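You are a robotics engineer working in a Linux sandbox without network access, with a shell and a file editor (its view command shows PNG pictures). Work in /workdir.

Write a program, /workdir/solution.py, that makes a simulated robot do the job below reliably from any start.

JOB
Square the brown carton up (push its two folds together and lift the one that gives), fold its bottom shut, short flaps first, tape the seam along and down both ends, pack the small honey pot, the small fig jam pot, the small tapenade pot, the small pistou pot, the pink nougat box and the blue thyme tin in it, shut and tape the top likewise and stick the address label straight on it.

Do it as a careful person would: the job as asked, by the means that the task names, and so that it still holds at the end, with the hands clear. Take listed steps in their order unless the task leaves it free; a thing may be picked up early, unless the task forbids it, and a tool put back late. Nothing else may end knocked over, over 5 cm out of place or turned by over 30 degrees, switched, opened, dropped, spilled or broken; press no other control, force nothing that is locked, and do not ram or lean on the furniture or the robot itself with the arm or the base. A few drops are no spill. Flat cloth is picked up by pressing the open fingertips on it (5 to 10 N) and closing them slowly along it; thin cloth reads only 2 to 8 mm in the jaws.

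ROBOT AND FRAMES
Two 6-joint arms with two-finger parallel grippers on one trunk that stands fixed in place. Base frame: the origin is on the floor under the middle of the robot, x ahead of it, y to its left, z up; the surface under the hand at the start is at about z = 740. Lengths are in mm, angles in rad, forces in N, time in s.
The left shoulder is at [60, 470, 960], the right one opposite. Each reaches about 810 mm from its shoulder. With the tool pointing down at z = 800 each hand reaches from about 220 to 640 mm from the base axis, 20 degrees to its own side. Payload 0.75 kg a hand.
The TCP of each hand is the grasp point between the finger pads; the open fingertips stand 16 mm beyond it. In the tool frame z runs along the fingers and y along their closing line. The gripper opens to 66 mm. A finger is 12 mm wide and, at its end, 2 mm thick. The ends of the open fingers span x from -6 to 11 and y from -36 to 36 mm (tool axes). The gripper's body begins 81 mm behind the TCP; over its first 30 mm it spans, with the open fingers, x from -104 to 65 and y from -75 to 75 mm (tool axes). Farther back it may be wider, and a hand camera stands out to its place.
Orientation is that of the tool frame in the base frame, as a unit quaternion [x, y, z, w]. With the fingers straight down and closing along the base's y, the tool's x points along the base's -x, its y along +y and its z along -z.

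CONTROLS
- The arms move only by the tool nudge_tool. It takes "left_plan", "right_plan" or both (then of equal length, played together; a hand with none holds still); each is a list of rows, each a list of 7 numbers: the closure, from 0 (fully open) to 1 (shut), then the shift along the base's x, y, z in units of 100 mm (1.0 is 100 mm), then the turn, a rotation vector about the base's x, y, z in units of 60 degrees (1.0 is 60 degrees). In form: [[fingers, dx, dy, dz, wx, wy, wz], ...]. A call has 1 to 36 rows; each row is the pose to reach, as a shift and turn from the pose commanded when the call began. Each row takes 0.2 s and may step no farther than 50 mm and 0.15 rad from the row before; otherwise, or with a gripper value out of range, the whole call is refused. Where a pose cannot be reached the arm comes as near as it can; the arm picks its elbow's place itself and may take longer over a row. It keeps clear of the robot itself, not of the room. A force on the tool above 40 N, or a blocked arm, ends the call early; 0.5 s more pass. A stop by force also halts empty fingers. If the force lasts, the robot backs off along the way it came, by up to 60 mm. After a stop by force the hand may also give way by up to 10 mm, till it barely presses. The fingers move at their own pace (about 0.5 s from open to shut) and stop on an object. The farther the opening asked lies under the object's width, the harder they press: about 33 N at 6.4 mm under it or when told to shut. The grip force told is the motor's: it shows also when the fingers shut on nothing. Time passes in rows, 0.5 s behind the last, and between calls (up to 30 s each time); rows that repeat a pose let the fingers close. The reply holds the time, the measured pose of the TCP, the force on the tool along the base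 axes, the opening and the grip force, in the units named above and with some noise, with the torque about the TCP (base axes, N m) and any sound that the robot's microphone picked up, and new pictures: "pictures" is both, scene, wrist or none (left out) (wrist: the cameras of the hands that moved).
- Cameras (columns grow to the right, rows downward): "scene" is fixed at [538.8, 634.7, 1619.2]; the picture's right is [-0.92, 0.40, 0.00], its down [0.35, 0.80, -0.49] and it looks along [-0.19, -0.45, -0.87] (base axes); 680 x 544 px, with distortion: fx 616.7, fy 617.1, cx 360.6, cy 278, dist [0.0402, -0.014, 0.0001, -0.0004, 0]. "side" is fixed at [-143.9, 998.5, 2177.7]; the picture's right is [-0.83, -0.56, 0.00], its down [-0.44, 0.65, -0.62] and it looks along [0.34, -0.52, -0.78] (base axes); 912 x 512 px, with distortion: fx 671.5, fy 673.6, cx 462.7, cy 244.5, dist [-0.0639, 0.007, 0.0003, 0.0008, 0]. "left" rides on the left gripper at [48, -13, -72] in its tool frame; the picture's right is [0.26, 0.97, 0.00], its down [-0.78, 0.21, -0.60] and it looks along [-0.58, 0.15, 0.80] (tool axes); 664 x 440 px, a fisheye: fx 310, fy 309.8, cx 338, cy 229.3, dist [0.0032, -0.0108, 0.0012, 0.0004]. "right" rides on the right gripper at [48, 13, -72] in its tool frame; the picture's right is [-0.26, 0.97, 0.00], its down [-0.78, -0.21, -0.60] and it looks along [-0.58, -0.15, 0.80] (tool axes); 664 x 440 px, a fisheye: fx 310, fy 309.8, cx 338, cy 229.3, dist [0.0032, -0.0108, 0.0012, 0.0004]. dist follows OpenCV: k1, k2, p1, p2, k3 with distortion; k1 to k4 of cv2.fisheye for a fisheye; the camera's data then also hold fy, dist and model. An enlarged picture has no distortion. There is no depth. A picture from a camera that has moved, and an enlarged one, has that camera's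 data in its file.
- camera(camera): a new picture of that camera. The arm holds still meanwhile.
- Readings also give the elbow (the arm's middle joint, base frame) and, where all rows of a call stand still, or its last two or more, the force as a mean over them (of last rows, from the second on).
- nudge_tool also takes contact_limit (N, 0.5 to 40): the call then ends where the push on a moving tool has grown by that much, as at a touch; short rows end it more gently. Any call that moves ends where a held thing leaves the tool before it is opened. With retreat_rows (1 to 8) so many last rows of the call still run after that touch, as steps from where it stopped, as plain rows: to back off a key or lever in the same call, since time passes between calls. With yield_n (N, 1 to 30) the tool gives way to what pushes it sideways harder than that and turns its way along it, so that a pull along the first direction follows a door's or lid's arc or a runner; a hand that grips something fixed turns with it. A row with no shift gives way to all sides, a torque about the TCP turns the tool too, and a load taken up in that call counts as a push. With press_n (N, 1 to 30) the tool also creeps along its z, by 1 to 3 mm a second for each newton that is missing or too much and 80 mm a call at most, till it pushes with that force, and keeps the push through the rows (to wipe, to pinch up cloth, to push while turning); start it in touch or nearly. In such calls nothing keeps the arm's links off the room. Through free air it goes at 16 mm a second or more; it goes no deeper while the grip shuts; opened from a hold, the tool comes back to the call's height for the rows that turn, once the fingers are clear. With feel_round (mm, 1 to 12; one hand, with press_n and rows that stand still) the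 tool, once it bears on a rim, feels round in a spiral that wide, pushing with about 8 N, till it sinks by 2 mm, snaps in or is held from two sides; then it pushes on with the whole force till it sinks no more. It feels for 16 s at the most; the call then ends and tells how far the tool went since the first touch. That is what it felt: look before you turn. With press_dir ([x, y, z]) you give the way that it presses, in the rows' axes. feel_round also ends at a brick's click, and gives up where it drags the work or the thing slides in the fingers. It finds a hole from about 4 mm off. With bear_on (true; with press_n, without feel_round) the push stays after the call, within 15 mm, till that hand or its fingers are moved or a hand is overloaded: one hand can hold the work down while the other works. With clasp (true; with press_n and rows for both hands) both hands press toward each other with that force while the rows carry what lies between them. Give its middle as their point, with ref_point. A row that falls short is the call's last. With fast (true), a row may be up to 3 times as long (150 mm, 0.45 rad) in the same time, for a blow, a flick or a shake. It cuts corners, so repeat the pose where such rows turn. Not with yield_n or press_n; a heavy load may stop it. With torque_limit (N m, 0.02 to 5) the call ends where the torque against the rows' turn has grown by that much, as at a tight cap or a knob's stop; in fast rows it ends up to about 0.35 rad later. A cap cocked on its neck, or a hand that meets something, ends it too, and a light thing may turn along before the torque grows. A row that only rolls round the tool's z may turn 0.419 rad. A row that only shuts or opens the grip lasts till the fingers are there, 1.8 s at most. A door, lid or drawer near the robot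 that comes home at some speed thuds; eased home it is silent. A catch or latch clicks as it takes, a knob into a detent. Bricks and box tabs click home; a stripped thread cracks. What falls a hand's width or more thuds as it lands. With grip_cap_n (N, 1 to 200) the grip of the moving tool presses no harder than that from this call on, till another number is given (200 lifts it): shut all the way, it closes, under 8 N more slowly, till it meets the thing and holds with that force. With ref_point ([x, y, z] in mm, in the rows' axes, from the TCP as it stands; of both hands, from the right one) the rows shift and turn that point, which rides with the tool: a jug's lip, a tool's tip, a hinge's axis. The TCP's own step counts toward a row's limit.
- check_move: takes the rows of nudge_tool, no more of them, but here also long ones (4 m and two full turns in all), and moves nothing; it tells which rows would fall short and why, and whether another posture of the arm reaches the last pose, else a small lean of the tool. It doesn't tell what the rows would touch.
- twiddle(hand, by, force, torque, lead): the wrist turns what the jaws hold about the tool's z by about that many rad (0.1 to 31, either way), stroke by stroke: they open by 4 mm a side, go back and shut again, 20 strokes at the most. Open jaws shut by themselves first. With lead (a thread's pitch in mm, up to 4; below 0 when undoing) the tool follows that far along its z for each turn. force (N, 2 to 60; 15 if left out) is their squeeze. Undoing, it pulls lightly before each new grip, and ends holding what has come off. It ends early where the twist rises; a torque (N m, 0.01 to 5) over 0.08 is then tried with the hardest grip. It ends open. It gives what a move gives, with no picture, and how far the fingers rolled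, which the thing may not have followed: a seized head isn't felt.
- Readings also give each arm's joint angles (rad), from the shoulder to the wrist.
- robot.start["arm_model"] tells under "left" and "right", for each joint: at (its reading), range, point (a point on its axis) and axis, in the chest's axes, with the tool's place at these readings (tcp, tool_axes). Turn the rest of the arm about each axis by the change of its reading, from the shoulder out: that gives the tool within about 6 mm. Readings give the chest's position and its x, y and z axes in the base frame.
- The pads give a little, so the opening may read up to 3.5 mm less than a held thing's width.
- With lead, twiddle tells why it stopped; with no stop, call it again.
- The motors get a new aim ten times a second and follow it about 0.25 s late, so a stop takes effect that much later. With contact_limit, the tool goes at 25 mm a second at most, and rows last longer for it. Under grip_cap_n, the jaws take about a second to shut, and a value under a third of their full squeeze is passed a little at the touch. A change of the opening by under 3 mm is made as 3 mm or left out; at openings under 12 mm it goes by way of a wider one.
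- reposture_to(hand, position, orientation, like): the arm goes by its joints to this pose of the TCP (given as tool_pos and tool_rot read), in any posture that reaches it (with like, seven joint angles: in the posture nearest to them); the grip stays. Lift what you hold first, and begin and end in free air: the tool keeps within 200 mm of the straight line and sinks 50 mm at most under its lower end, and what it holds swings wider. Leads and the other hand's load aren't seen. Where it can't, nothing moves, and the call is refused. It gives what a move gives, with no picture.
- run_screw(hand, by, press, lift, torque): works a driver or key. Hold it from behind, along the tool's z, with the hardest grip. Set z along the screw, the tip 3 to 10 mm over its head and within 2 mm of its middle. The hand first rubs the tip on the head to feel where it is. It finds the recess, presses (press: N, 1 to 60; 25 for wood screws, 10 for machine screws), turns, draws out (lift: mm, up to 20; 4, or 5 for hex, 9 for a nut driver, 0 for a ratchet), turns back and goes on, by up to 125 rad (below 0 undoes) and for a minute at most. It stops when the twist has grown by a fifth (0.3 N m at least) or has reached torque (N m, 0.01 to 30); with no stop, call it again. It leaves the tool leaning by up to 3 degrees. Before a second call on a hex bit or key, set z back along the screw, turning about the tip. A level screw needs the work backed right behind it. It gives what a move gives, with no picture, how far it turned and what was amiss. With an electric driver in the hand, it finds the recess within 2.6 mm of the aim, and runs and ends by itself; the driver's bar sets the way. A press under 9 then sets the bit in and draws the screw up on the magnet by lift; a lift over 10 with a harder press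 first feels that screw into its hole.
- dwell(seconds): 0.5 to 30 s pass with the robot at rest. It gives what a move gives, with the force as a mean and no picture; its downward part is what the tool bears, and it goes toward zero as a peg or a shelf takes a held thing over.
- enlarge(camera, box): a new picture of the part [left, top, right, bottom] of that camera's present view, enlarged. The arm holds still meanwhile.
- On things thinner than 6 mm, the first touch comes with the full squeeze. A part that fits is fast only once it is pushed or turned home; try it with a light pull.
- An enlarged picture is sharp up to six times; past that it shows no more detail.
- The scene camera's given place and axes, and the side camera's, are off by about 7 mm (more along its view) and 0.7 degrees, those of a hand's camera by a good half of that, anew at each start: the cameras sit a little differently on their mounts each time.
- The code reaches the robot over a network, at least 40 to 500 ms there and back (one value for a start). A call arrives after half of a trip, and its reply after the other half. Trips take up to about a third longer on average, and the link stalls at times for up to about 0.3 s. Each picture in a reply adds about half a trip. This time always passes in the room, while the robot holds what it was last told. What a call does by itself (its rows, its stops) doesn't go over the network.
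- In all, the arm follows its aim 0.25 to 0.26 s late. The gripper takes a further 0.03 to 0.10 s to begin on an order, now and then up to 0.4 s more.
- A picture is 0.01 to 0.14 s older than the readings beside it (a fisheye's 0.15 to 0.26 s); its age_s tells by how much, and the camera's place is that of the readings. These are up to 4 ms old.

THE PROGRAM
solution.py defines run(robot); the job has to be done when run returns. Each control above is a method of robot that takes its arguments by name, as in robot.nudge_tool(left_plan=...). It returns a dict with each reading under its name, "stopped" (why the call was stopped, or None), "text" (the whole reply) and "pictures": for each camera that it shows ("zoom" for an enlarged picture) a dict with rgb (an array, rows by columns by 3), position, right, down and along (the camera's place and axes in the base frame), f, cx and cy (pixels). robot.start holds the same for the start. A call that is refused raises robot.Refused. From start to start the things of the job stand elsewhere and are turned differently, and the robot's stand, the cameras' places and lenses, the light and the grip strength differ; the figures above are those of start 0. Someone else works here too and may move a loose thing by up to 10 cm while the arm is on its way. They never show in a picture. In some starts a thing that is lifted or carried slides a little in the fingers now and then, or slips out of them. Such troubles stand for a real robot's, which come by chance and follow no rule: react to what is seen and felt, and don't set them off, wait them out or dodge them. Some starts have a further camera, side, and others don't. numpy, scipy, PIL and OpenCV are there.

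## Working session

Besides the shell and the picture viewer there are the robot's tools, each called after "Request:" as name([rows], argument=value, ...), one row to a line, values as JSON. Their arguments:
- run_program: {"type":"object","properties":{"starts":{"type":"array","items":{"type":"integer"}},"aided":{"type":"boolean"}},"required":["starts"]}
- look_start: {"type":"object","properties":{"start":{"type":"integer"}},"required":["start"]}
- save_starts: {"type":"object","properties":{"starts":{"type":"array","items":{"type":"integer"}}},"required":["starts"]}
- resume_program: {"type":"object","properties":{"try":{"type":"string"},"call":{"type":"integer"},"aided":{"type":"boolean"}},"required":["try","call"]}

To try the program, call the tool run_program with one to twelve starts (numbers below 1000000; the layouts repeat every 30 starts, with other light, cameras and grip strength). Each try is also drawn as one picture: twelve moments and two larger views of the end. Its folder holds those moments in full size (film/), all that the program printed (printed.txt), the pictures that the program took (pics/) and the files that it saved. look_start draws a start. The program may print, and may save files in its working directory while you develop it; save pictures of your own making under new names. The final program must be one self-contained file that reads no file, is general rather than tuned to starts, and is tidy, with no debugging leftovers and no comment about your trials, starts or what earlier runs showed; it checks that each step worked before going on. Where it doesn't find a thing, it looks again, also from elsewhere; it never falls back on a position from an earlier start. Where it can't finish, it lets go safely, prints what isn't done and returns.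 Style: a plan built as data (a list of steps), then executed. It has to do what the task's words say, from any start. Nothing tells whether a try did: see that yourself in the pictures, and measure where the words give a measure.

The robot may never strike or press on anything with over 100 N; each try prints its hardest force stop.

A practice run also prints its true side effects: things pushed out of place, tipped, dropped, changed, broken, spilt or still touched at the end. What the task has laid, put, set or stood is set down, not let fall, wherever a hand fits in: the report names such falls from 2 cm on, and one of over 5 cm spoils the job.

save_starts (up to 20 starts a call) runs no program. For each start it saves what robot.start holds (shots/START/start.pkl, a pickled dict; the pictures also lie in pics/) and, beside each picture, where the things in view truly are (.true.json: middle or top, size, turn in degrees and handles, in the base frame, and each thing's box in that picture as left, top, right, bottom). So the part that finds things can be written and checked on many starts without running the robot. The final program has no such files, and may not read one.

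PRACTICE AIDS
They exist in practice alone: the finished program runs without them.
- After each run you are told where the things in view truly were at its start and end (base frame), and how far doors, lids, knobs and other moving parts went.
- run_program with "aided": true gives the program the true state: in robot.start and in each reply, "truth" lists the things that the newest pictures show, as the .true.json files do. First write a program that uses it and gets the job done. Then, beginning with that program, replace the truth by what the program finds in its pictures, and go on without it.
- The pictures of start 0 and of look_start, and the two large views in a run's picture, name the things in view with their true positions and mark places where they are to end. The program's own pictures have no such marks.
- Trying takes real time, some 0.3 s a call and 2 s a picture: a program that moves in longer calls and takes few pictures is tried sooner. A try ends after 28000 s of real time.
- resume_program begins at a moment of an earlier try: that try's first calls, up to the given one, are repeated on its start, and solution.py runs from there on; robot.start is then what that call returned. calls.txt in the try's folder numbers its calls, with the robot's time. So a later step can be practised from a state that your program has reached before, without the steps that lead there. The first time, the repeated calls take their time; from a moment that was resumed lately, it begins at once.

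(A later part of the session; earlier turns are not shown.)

```bash
cd /workdir; cat lib/d_things.py lib/g_job.py
```

```text
# ---------------------------------------------------------------- the things

LONG, WIDE, FLAP, CARD = 105.0, 95.0, 96.0, 3.5  # half the inner length and width, flap length, thickness of the card
RIM, SHORT_RIM = 45.5, 42.0  # creases of the long and the short flaps, from the walls' middle
FLAPS = ('far', 'near', 'left', 'right')
LYING = rot(Y, -90) @ rot(Z, 90)  # on its left wall, with its bottom toward the robot
DOWN = aim(-Z, -X)


class Carton:
    """The carton at rest on the table. Its x runs along the seam and its z to the end that is worked on, whose flaps
    are bent in by the angles upper; those of the other end are open or shut. Skew is its angle out of square."""

    def __init__(self, place, axes, upper=(0, 0, 0, 0), lower=0, skew=0):
        self.axes, self.flaps, self.lower, self.skew = axes, dict(zip(FLAPS, upper)), lower, skew
        self.middle = np.zeros(3)
        self.middle = vec(*place[:2], TABLE - min(c[2] - abs(A[2]) @ half for c, A, half in self.boxes()))

    def but(self, place=None, axes=None, skew=None, **flaps):
        return Carton(self.middle if place is None else place, self.axes if axes is None else axes,
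                      {**self.flaps, **flaps}.values(), self.lower, self.skew if skew is None else skew)

    def at(self, *p):
        return self.middle + self.axes @ vec(*p)

    def wall(self, name):
        """A wall's middle, its axes (level, upward, outward) and its half sizes."""
        lean, s = vec(sin(self.skew), cos(self.skew), 0), 1 if name in ('far', 'left') else -1
        middle, out, half = (LONG * X, vec(lean[1], -lean[0], 0), (WIDE, SHORT_RIM)) if name in FLAPS[:2] else (WIDE * lean, Y, (LONG, RIM))
        axes = np.array([vec(-out[1], out[0], 0) * s, Z, out * s]).T
        return self.at(*s * (middle + out * CARD / 2)), self.axes @ axes, vec(*half, CARD / 2)

    def flap(self, name, angle=None, end=1):
        """The middle of a flap's crease and its axes: along the crease, along the flap, outward."""
        middle, axes, half = self.wall(name)
        axes = axes * [end, end, 1]
        return middle + axes[:, 1] * half[1], axes @ hinge(0, -np.radians(self.flaps[name] if angle is None else angle))

    def boxes(self):
        parts = [self.wall(name) for name in FLAPS]
        for name, (_, _, half) in zip(FLAPS, parts[:4]):
            for crease, axes in (self.flap(name), self.flap(name, self.lower, -1)):
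                parts.append((crease + axes[:, 1] * FLAP / 2, axes, vec(half[0] - 3, FLAP / 2, CARD / 2)))
        return parts


def frame(place, z=TABLE):
    """Origin and axes of a level thing at a place (x, y, heading)."""
    return vec(place[0], place[1], z), rot(Z, place[2])


def flat_boxes(place):
    """The flat carton; its place is that of the wall that lies on the table between y = -105 and 105."""
    return [box((-142, -295, 0), (142, 105, 14), *frame(place))]


# The label's place is its middle, with its free end toward -x.
LABEL_TOP, LABEL_HALF = TABLE + 75, (55, 46)


def feeder_boxes(place):
    return [box((-31, -60, -75), (87, 60, 0), *frame(place, LABEL_TOP)), box((-55, -46, -2), (55, 46, 0), *frame(place, LABEL_TOP))]


# The gun's frame: origin in the roller's middle, x from the handle to the roller, y to the blade's side, z up as it lies.
GUN_LEVEL, GUN_HOLD = TABLE + 29, vec(-198, 33.5, -5)
GUN_GRIP = aim(-cos(20) * Z - sin(20) * X, -X)
GUN_BOXES = [box((-162, 3, -25), (-52, 113, 29)), box((-295, 21, -16), (-167, 46, 16)), box((-178, 10, -29), (-60, 66, -26)),
             box((-60, -8, -29), (12, 27, 25))]
RING = np.array([[cos(a), sin(a), 0] for a in range(0, 360, 10)])
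GUN_RIM = np.vstack([RING * 55 + vec(-107, 58, z) for z in (-25, 25)] + [RING * 12 + z * Z for z in (-27, 25)]
                    + [[(-178, 74, -29), (-178, 18, -29), (-10, -4, -29), (-12, 25.5, 25), (-12, 25.5, -27)]]
                    + [[(-295, y, z) for y in (21, 46) for z in (-16, 16)]])


def gun_boxes(place):
    origin, axes = frame(place, GUN_LEVEL)
    return [(origin + axes @ middle, axes, half) for middle, _, half in GUN_BOXES]


POT = vec(49, 49, 42)
GOODS = {'honey pot': POT, 'fig jam pot': POT, 'tapenade pot': POT, 'pistou pot': POT,
         'nougat box': vec(70, 40, 28), 'thyme tin': vec(62, 45, 34)}
BOARD = TABLE + 8


def good_box(name, place, foot=BOARD):
    half = GOODS[name] * (.45 if GOODS[name] is POT else .5)
    return box((-half[0], -half[1], 0), (half[0], half[1], GOODS[name][2]), *frame(place, foot))

# ---------------------------------------------------------------- the work

def corners(b):
    return box_skin(b, 1000)


class Job(Eyes):
    """The steps of the job. Each looks before it acts, and checks what it has done."""

    def __init__(self, robot):
        super().__init__(robot)
        self.flat = self.carton = self.gun = self.label = None
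        self.goods = {}

    def expect(self, carton):
        self.carton, self.things['carton'] = carton, carton.boxes()
        return carton

    def park(self, *hands):
        for h in hands:
            self.travel(h, tip_at(vec(340, 330 * SIDE[h], 980), DOWN, 0))

    # ------------------------------------------------------------ squaring

    def squaring(self, place, along):
        """The waypoints of both hands that open the flat carton at this place and slide it to the table's middle."""
        origin, axes = frame(place)
        slide = min(0, 10 - place[1]) * Y

        def left(y, z, tilt, slid):
            return tip_at(origin + axes @ vec(along, y, z) + slid * slide, axes @ rot(X, -tilt) @ aim(-Z, -Y), 1, (9, 0, 16))

        def right(angle, tilt, over, inward, down, slid):
            corner = vec(along, over - LONG - (2 * WIDE - inward) * cos(angle), CARD - down + (2 * WIDE - inward) * sin(angle))
            return tip_at(origin + axes @ corner + slid * slide, axes @ rot(X, tilt) @ DOWN, 0, (0, -33, 16))

        return left, right

    def squaring_ease(self, place, along):
        left, right = self.squaring(place, along)
        ways = {'left': [left(112, 40, 22, 0), left(112, 3, 22, 0), left(105, 4, 24, .3), left(108, 16, 27, 1)],
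                'right': [right(2, 16, -10, 0, 0, 0), right(11, 45, 0, 0, 0, 0), right(20, 45, 0, 0, 0, .16), right(32, 45, 0, 0, 0, .32)]}
        rim = box_skin(flat_boxes(place)[0], 15)
        room = min(box_distance(rim, b).min() for b in self.obstacles(but=('table', 'carton')))
        return sum(self.ease(h, ways[h], ['carton']) for h in HANDS) - max(0, .4 - room / 40) ** 2

    def slide_flat(self):
        """Slide the flat carton, by two fingertips on it, to where the hands get at both its folds."""
        options = [(vec(x, y, 0), along) for x in (385, 405) for y in range(40, 160, 10) for along in (0, -25)]
        goal, self.along = max(options, key=lambda o: self.squaring_ease(*o) - abs(o[0] - (405, 90, 0)).sum() / 5000 + o[1] / 5000)
        for _ in range(4):
            place = self.see_flat()
            if (abs(place - goal) < (10, 6, 2.5)).all():
                return

            def tips(t, up=0, force=0):
                out = {}
                for h, y in (('left', 20), ('right', -220)):
                    a, b, p = (origin + axes @ vec(0, y, 12 + up) for origin, axes in map(frame, (place, goal, place + t * (goal - place))))
                    out[h] = tip_at(p, rot(X, -8 * SIDE[h]) @ DOWN, 1, force=force * (.4 * (t > 0) * (b - a) / max(norm(b - a), 5) - Z))
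                return out

            for h in HANDS:
                self.travel(h, tips(0, 70)[h], tips(1)[h])
            self.go(**tips(0), step=15)
            self.go(**tips(0, 0, 9))
            self.go(**{h: [tips(t, 0, 9)[h] for t in (.02, .25, .5, .75, 1)] for h in HANDS}, step=8)
            self.go(**{h: [tips(1)[h], tips(1, 70)[h]] for h in HANDS}, step=15)
            self.flat, self.things['carton'] = goal, flat_boxes(goal)
        raise Trouble('the flat carton does not slide into place')

    def square(self):
        """Push the two folds together, lift the right one, and bend the walls on past square so that they stay."""
        left, right = self.squaring(self.flat, self.along)
        self.travel('left', left(114, 60, 22, 0), left(108, 16, 27, 1))
        self.travel('right', right(2, 16, -12, 0, -60, 0), right(11, 45, 0, 0, 0, 0), right(90, 45, 0, 0, 0, 1), right(150, 25, 0, 0, 0, 1))
        self.go(left=left(112, 8, 22, 0), right=right(2, 16, -9, 0, -5, 0), step=12)
        self.settle(*HANDS)
        self.go(left=left(112, 2.5, 22, 0), right=right(2, 16, -9, 0, .6, 0), step=3)
        self.go(left=left(83, 3, 22, 0), right=right(2, 16, 22, 0, .6, 0), step=3, hold=1)
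        self.go(right=right(7, 16, 22, 0, 0, 0), step=4, hold=3)
        self.go(left=left(90, 4, 24, 0), right=right(11, 45, 18, 0, 0, 0), step=4, turn=2.5, hold=2)
        self.go(left=left(98, 4, 24, .16), right=right(20, 45, 6, 12, 3.6, .16), step=5)
        self.go(left=[left(98, 4, 24, .32), left(98, 4, 24, .47)], right=[right(32, 45, 6, 20, 6, .32), right(45, 45, 6, 25, 7.5, .47)], step=5)
        self.go(left=[left(104, 4, 24, 1), left(106, 10, 27, 1), left(107, 16, 27, 1)],
                right=[right(60, 45, 0, 25, 0, 1), right(72, 45, -3, 25, 0, 1), right(87, 45, -3, 22, 0, 1)], step=8)
        self.go(left=[left(125, 50, 24, 1), left(200, 150, 20, 1), left(300, 230, 10, 1)])
        self.go(right=[right(100, 40, 0, 18, 0, 1), right(112, 32, 0, 16, 2, 1)] + [right(a, 25, 0, 10, 4, 1) for a in (125, 140, 150)], step=8)
        self.go(right=[right(a, 25, 0, -1, 0, 1) for a in range(140, 60, -10)], step=8)
        self.go(right=right(70, 30, 0, -50, 0, 1))
        self.expect(Carton((self.flat[0], min(10, self.flat[1])), rot(Z, self.flat[2]) @ LYING))
        if abs(self.see_carton('left').skew) > 25:
            raise Trouble('the carton does not stay square')

    # ------------------------------------------------------------ moving the carton

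    def tip(self, place, axes, contact):
        """Clasp the carton by its sides, lift it a little, tip it by a quarter turn and set it down at a place."""
        start = self.carton
        across = np.round(start.axes.T @ Y * .7)
        half, before = abs(across @ vec(LONG, WIDE, 0)) + 1.5, start.axes @ across
        yaw = wrap(heading(axes @ across) - heading(before))
        turn = np.degrees(logm(rot(Z, -yaw) @ axes @ start.axes.T) @ before)
        down = -Z * np.sign(start.axes[2, 2] + axes[2, 2])

        def hands(t, up=0, out=0, force=0):
            carton = start.but(start.middle[:2] + t * (place - start.middle[:2]), rot(Z, yaw * t) @ rot(before, turn * t) @ start.axes)
            p, side, eye = carton.at(*contact) + up * Z, carton.axes @ across, carton.axes @ down
            lean = 11 * eye[2]
            return {'left': tip_at(p + (half + out) * side, aim(-cos(lean) * side - sin(lean) * eye, eye), 0, force=-force * side),
                    'right': tip_at(p - (half + out) * side, aim(cos(11) * side - sin(11) * Z, -Z), 1, force=force * side)}

        way = [hands(0, 0, 0, 10)] + [hands(t, 15, 0, 10) for t in np.linspace(0, 1, 10)] + [hands(1, 0, 0, 10)]
        for h in HANDS:
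            self.travel(h, hands(0, 15, 25)[h], *[w[h] for w in way])
        self.go(**hands(0, 0, 3), step=10)
        self.go(**way[0])
        self.go(**way[1], step=12)
        self.go(**{h: [w[h] for w in way[2:]] for h in HANDS}, step=12, turn=5)
        self.go(**hands(1))
        self.go(**hands(1, 15, 25), step=10)
        self.expect(start.but(place, axes))
        self.see_carton('left')

    def other_end(self):
        """From here on, work on the end that is still open."""
        self.expect(Carton(self.carton.middle, self.carton.axes @ rot(Y, 180), lower=90))

    def swing(self, place):
        """Take the carton by a long flap and turn it till its seam runs away from the robot."""
        start = self.carton

        def hand(t, back=0, grip=1, up=0):
            carton = start.but(start.middle[:2] + t * (place - start.middle[:2]), rot(Z, (1 - t) * heading(start.axes[:, 0])))
            crease, axes = carton.flap('left')
            R = carton.axes @ rot(Y, 15 - 37 * t) @ DOWN
            return tip_at(crease + 66 * axes[:, 1] - back * R[:, 2] + up * Z, R, grip)

        self.travel('left', hand(0, 55, .5), hand(.5), hand(1))
        self.go(left=hand(0, 0, .5), step=15)
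        self.go(left=hand(0), hold=2)
        self.go(left=[hand(t, up=2) for t in np.linspace(0, 1, 6)] + [hand(1)], step=12, turn=4)
        self.go(left=hand(1, 0, .6), hold=2)
        self.go(left=[hand(1, 42, .6), (hand(1, 42)[0] + vec(-20, 50, 10), None)])
        self.expect(start.but(place, EYE3))
        self.see_carton('left')

    def shove(self, hand, place):
        """Push the upright carton sideways to a place with the tips of an open hand."""
        start, s = self.carton, SIDE[hand]

        def at(t, out=0, up=0, force=0):
            axes = rot(Z, heading(start.axes[:, 0]) * max(0, 1 - 2 * t))
            p = np.r_[start.middle[:2] + t * (place - start.middle[:2]), start.middle[2]] + axes @ vec(0, s * (WIDE + CARD + out), 20 + up)
            return tip_at(p, axes @ aim(vec(0, -s * cos(30), -sin(30)), -Z), 0, (-2, 0, 16), -s * force * Y)

        self.travel(hand, at(0, 25, 25), at(0), at(1))
        self.go(**{hand: [at(0, 5)] + [at(t, force=2) for t in (.25, .5, 1)]}, step=10)
        self.go(**{hand: at(1, 25, 25)})
        self.expect(start.but(place, EYE3))
        self.see_carton(hand)

    # ------------------------------------------------------------ the flaps

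    def fold_short(self, most, tilts, lean, aside):
        """Push both short flaps in at once, on past level, so that they stay well bent. The left hand takes the far one.
        Tilts, lean and aside give, over the flaps' angle, how each hand stands to get there."""
        carton = self.carton

        def hand(h, angle, off=3, up=65):
            name = 'far' if h == 'left' else 'near'
            crease, axes = carton.flap(name, angle)
            out, side = carton.wall(name)[1][:, 2], carton.axes[:, 1] * SIDE[h]
            tilt, over, along = (np.interp(angle, (0, 45, 80, most), row[h]) for row in (tilts, lean, aside))
            back = cos(tilt) * (cos(over) * Z + sin(over) * side) + sin(tilt) * out
            return tip_at(crease + up * axes[:, 1] + off * axes[:, 2] + along * side, aim(-back, -out), 1, (9 if angle < tilt + 45 else 4, 0, 16))

        def both(angles, *more):
            return {h: [hand(h, a, *more) for a in angles] for h in HANDS}

        for h in HANDS:
            self.travel(h, hand(h, 0, 16, 105 if tilts[h][0] < 20 else 80), *both((0, 60, most))[h])
        self.go(**both([0], 14), step=10)
        self.go(**both(np.linspace(0, most, 10)), step=8, hold=1)
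        rest = .58 * (most - 9)
        self.go(**both(np.linspace(most, rest - 12, 6)), step=10)
        self.go(**both([rest - 20], 25, 85))
        self.expect(carton.but(far=rest, near=rest, skew=0))
        seen = self.see_carton('left')
        if min(seen.flaps['far'], seen.flaps['near']) < 35:
            raise Trouble('the short flaps do not stay bent')

    def holder(self, x, y, z, force=0, along=0, grip=0):
        """The left hand lying low across the carton's end, its fingertips at this place above the creases."""
        axes = self.carton.axes
        return tip_at(self.carton.at(x, y, RIM + z), axes @ aim(-sin(60) * Y - cos(60) * Z, Z), grip, (0, 0, 16), axes @ vec(along, 0, -force))

    def fold_long(self, tilt, most, eye):
        """Hold the short flaps down, fold each long flap over them by its end, and leave the left hand lying on both."""
        carton = self.carton

        def presser(z):
            R = carton.axes @ rot(X, max(0, z - 50) * .3) @ aim(-Z, Y)
            return tip_at(carton.at(0, -20 - max(0, z - 65) / 2, RIM + z), R, 0)

        def pinch(h, angle, back=0, grip=1):
            crease, axes = carton.flap(h, angle)
            R = carton.axes @ rot(X, angle * SIDE[h]) @ aim(sin(tilt) * X - cos(tilt) * Z, eye * Z)
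            return tip_at(crease + 70 * axes[:, 1] - 78 * carton.axes[:, 0] - back * R[:, 2], R, grip)

        def fold(h):
            first = carton.flaps[h]
            self.travel(h, pinch(h, first, 65, .5), *[pinch(h, a) for a in (first, 40, most)])
            self.go(**{h: pinch(h, first, 0, .5)}, step=18)
            self.go(**{h: pinch(h, first)}, hold=2)
            self.go(**{h: [pinch(h, a) for a in np.linspace(first, most, 6)[1:]]}, step=10)

        def on_flap(angle, off=3):
            return self.holder(15, WIDE + 2 - 60 * sin(angle) + off * cos(angle), 60 * cos(angle) + off * sin(angle))

        self.travel('right', presser(120), presser(0))
        self.go(right=[presser(90), presser(65)])
        self.go(right=presser(-10), step=10)
        self.expect(carton.but(far=96, near=96))
        fold('left')
        rest = .58 * (most - 9)
        self.go(left=[pinch('left', most - 15), pinch('left', rest)], step=10)
        self.go(left=pinch('left', rest, 0, .6), hold=2)
        self.go(left=pinch('left', rest, 65, .6))
        self.expect(self.carton.but(left=rest))
        self.travel('left', on_flap(rest, 50), on_flap(90))
        self.go(left=[on_flap(rest, 8)] + [on_flap(a) for a in np.linspace(rest, 90, 5)] + [self.holder(15, 37, 3, 6)], step=10)
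        self.expect(self.carton.but(left=90))
        self.go(right=[presser(5), presser(65), presser(90), presser(120)])
        fold('right')
        height = 72 * cos(most) / sin(most) + 2
        self.go(left=[self.holder(15, 37, 3), self.holder(15, 35, height + 20), self.holder(15, -25, height + 16), self.holder(15, -25, height)], step=10)
        self.go(right=pinch('right', most, 0, .85), hold=2)
        self.go(right=[pinch('right', most, 38, .85), (pinch('right', most, 38)[0] + vec(-8, -25, 50), None)])
        self.go(left=[self.holder(15, -15, 3), self.holder(-10, -15, 3, 2), self.holder(-10, -15, 3, 10)], step=5, hold=1)
        self.expect(carton.but(far=90, near=90, left=90, right=90))
        self.see_carton('right')

    # ------------------------------------------------------------ the tape

    def gun_pose(self, roll, pitch, yaw, up=0, aside=0):
        """The right hand with the gun at its place on the table, rolled onto its belly and raised by its handle."""
        origin, axes = frame(self.gun)
        G = axes @ rot(Z, yaw) @ rot(Y, pitch) @ rot(X, roll)
        origin = origin + axes @ vec(-min(10, roll), aside, up - (GUN_RIM @ G.T)[:, 2].min())
        return origin + G @ GUN_HOLD, G @ GUN_GRIP

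    def take_gun(self):
        arm = self.arms['right']
        self.see_gun()
        p, R = self.gun_pose(0, 0, 0)
        self.travel('right', (p + 90 * Z, R, .3), (p, R))
        self.go(right=(p + 30 * Z, R))
        self.settle('right')
        self.go(right=(p, R), step=12)
        self.go(right=(p, R, 1), hold=3, limits={'grip_cap_n': 200})
        if not 18 < arm.gap < 28:
            self.go(right=[(p, R, .3), (p + 90 * Z, R)])
            raise Trouble('the hand missed the tape gun')
        del self.things['gun']
        arm.cargo = (np.vstack([box_skin(b) for b in GUN_BOXES]) - GUN_HOLD) @ GUN_GRIP
        self.go(right=[self.gun_pose(*r) for r in GUN_ROLL[1:]], step=10, turn=4)
        arm.load = .4, GUN_GRIP.T @ vec(85, 15, -3)
        self.go(right=self.gun_pose(75, 35, -14, 100), step=10)

    def put_gun(self):
        arm = self.arms['right']
        self.go(right=[self.gun_pose(85, 40, -5, 200, 200), self.gun_pose(75, 35, -14, 100), self.gun_pose(*GUN_ROLL[-1], 25)], step=15)
        self.go(right=self.gun_pose(*GUN_ROLL[-1]), step=6)
        arm.load = None
        self.go(right=[self.gun_pose(*r) for r in GUN_ROLL[-2::-1]], step=10, turn=4)
        self.go(right=(None, None, .3), hold=2)
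        arm.cargo = np.zeros((0, 3))
        self.shift('right', 90 * Z)
        self.things['gun'] = gun_boxes(self.gun)

    def tape(self, pitch):
        """Roll a strip up the far end, along the seam and down the near end, and cut it there, while the left hand holds
        the flaps down. On the near end the gun stands at this pitch."""
        carton, top, end = self.carton, RIM + 2 + 12, LONG + CARD + 12
        found = {'slid': 0, 'wall': 0}

        def roller(x, z, pitch, along=0, down=0):
            G = carton.axes @ rot(Y, pitch) @ rot(X, 90)
            reach, force = G @ (found['slid'] * X - GUN_HOLD), carton.axes @ vec(along, 0, -down)
            torque = np.cross(reach, force) / 1000
            twist = 4 * (torque + np.cross(G @ vec(85, 15, 0), 3.9 * Z) / 1000) @ G[:, 2]
            return carton.at(x + found['wall'], -6, top + z) - reach, G @ rot(Z, twist) @ GUN_GRIP, None, np.r_[force, torque]

        def bear(what, axis, *where):
            """Press where the card turns out to be."""
            for _ in range(3):
                self.go(right=roller(*where), step=5, turn=3)
                off = self.lag('right', GUN_GRIP.T @ -GUN_HOLD) @ carton.axes @ axis
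                found[what] += off
                if abs(off) < 3:
                    break

        self.go(left=self.holder(-10, -15, 3, 18, 2))
        self.go(right=[roller(end + 28, 28, 70), roller(end + 10, -57, 100)], step=20, turn=4)
        self.go(right=roller(end, -57, 100), step=5)
        bear('wall', X, end, -57, 100, -6)
        self.go(right=roller(end, -17, 100, -6), step=5)
        self.go(right=roller(end - 14, -17, 100), step=5, turn=3)
        found['wall'] = 0
        self.go(right=[roller(end - 22, 10, 100), roller(end - 26, 0, 100)], step=5, turn=3)
        bear('slid', Z, end - 28, 0, 100, 0, 8)
        self.go(right=roller(60, 0, 100, -1, 8), step=6)
        self.go(left=[self.holder(-10, -15, 10), self.holder(-10, 10, 14), self.holder(0, 58, 14), self.holder(0, 58, 3, 14)], step=8)
        self.go(right=roller(-93, 0, 100, -1, 8), step=8)
        self.go(right=[roller(-93, 1, 100), roller(-93, 2, 70), roller(-93, 2, pitch)], left=self.holder(0, 58, 3, 20, -2), step=10, turn=5)
        self.go(right=[roller(-112, 2, pitch), roller(-end - 6, -9, pitch), roller(-end - 6, -22, pitch), roller(-end, -22, pitch)], step=5)
        bear('wall', X, -end, -22, pitch, 6)
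        self.go(right=roller(-end, -62, pitch, 6), step=5)
        self.heard = ''
        self.go(right=[roller(-end, -62, 48, 4), roller(-end - 2, -62, 56, 4), roller(-end - 5, -62, 64, 4)], step=8, turn=4)
        self.go(right=[roller(-end - 30, -57, 64), roller(-end - 50, 28, 64)], step=8, turn=4)
        self.go(left=[self.holder(0, 58, 3), self.holder(-10, 100, 55)])
        self.see_tape()

    # ------------------------------------------------------------ the goods

    def pack(self, name, spot, grips):
        """Set one of the goods on a spot of the carton's floor. Grips are the ways the hand can stand there: yaw, pitch, lean."""
        arm, carton, size = self.arms['left'], self.carton, GOODS[name]
        place = self.see_good(name)
        hold, round_one = vec(0 if size is POT else 14, 0, size[2] - 18), size is POT
        start, end = vec(*place[:2], BOARD), carton.at(*spot, -SHORT_RIM + CARD / 2)

        def closure(spare):
            return max(0, 1 - (size[1] + spare) / 66)

        def hand(p, axes, grip, up=0, closed=None):
            return tip_at(p + axes @ hold + up * Z, axes @ grip, closed)

        def way(turn, grip):
            axes, back = rot(Z, turn), wrap(heading(carton.axes[:, 0]) - turn)
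            clear = np.clip((start[1] - carton.middle[1] - 195) / (start[1] - end[1]), 0, .5)
            return [hand(start, axes, grip, 60, closure(17)), hand(start, axes, grip), hand(start, axes, grip, 60)] + [
                hand(start + t * (end - start), rot(Z, back * t) @ axes, grip, 205) for t in np.linspace(clear, 1, 4)]

        options = [(turn, rot(Z, yaw) @ aim(-Z, X) @ rot(Y, pitch) @ rot(X, lean), k) for k, (yaw, pitch, lean) in enumerate(grips)
                   for turn in (range(0, 360, 20) if round_one else (place[2], place[2] + 180))]
        turn, grip, _ = max(options, key=lambda o: self.ease('left', way(*o[:2]), [name, 'board']) - abs(wrap(o[0])) / 20000 - .03 * o[2])
        above, down, *carry = way(turn, grip)
        self.travel('left', above, down, *carry, hand(end, carton.axes, grip))
        self.go(left=hand(start, rot(Z, turn), grip, 30), step=15)
        self.settle('left')
        self.go(left=down, step=8)
        self.go(left=(None, None, 1), hold=5, limits={'grip_cap_n': 12})
        if abs(arm.gap - size[1] + 2) > 6:
            self.go(left=[(None, None, closure(17)), above])
            raise Trouble(f'the hand missed the {name}')
        del self.things[name]
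        arm.cargo, arm.load = (box_skin(good_box(name, (*start[:2], turn)), 15) - down[0]) @ down[1], (.1, 16 * Z)
        inside = (arm.skin(arm.follow([*carry, hand(end, carton.axes, grip)], arm.q)[-1:], size[1] + 8)[0] - carton.middle) @ carton.axes
        inside = inside[inside[:, 2] < RIM + FLAP]
        middle = end - carton.axes @ ((inside.min(0) + inside.max(0)) / 2 * [1, 1, 0])
        self.go(left=[*carry, hand(middle, carton.axes, grip, 205)])
        self.settle('left')
        self.go(left=[hand(p, carton.axes, grip, up) for p, up in ((middle, 56), (end, 50), (end, 10))], step=12)
        self.go(left=hand(end, carton.axes, grip, -5), step=4)
        arm.cargo, arm.load = np.zeros((0, 3)), None
        self.go(left=hand(end, carton.axes, grip, -3, closure(9)), hold=3)
        self.go(left=[hand(p, carton.axes, grip, up) for p, up in ((end, 40), (middle, 56), (middle, 205))], step=15, limits={'grip_cap_n': 200})
        self.check_packed(name)

    # ------------------------------------------------------------ the label

    def stick_label(self):
        """Take the label by its free end, lay it along the seam on one flap and wipe it down."""
        origin, axes = frame(self.see_label(), LABEL_TOP)

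        def pinch(x, z, tilt, grip=None):
            return tip_at(origin + axes @ vec(x - LABEL_HALF[0] + 13, 0, z), axes @ aim(cos(tilt) * X - sin(tilt) * Z, Y), grip)

        def lay(x, z, tilt, grip=None):
            return tip_at(self.carton.at(x, 38, RIM + 2 + z), self.carton.axes @ aim(cos(tilt) * X - sin(tilt) * Z, Y), grip)

        def wiper(x, y, z, force=0):
            return self.holder(x, 38 + y, 3 + z, force, grip=.6)

        self.travel('left', wiper(27, 120, 70), wiper(27, 0, 0))
        self.travel('right', pinch(-45, 12, 15, .6), pinch(0, 0, 15), lay(-38, 70, 5), lay(-42, 6, 22))
        self.go(right=pinch(-25, 3, 15))
        self.settle('right')
        self.go(right=pinch(0, 0, 15), step=8)
        self.go(right=(None, None, 1), hold=3)
        self.go(right=[pinch(-4, 8, 10), pinch(-15, 30, 5)], step=5)
        self.go(right=pinch(-40, 90, 5), step=10)
        self.check_label_held()
        self.go(right=lay(-38, 70, 5))
        self.go(right=lay(-38, 42, 5), step=10)
        self.settle('right')
        self.go(right=[lay(-38, 25, 5), lay(-41, 14, 14), lay(-42, 6, 22)], step=4, turn=3)
        self.go(left=[wiper(27, 0, 30), wiper(27, 0, 0), wiper(27, 0, 0, 8)], step=10)
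        self.go(left=wiper(12, 0, 0, 8), step=5)
        self.go(right=(None, None, .85), hold=2)
        self.go(right=[lay(-70, 6, 22), lay(-100, 25, 22)], step=5)
        self.go(right=lay(-110, 80, 22))
        self.go(left=[wiper(-34, 0, 0, 8), wiper(34, 0, 0, 8)], step=8)
        self.go(left=[wiper(34, 0, 0), wiper(34, 0, 20), wiper(20, 130, 90)])
        self.check_label()


GUN_ROLL = [(0, 0, 0), (8, 3, 0), (16, 6, 0), (30, 10, -3), (45, 15, -6), (60, 22, -10), (70, 30, -14)]
```

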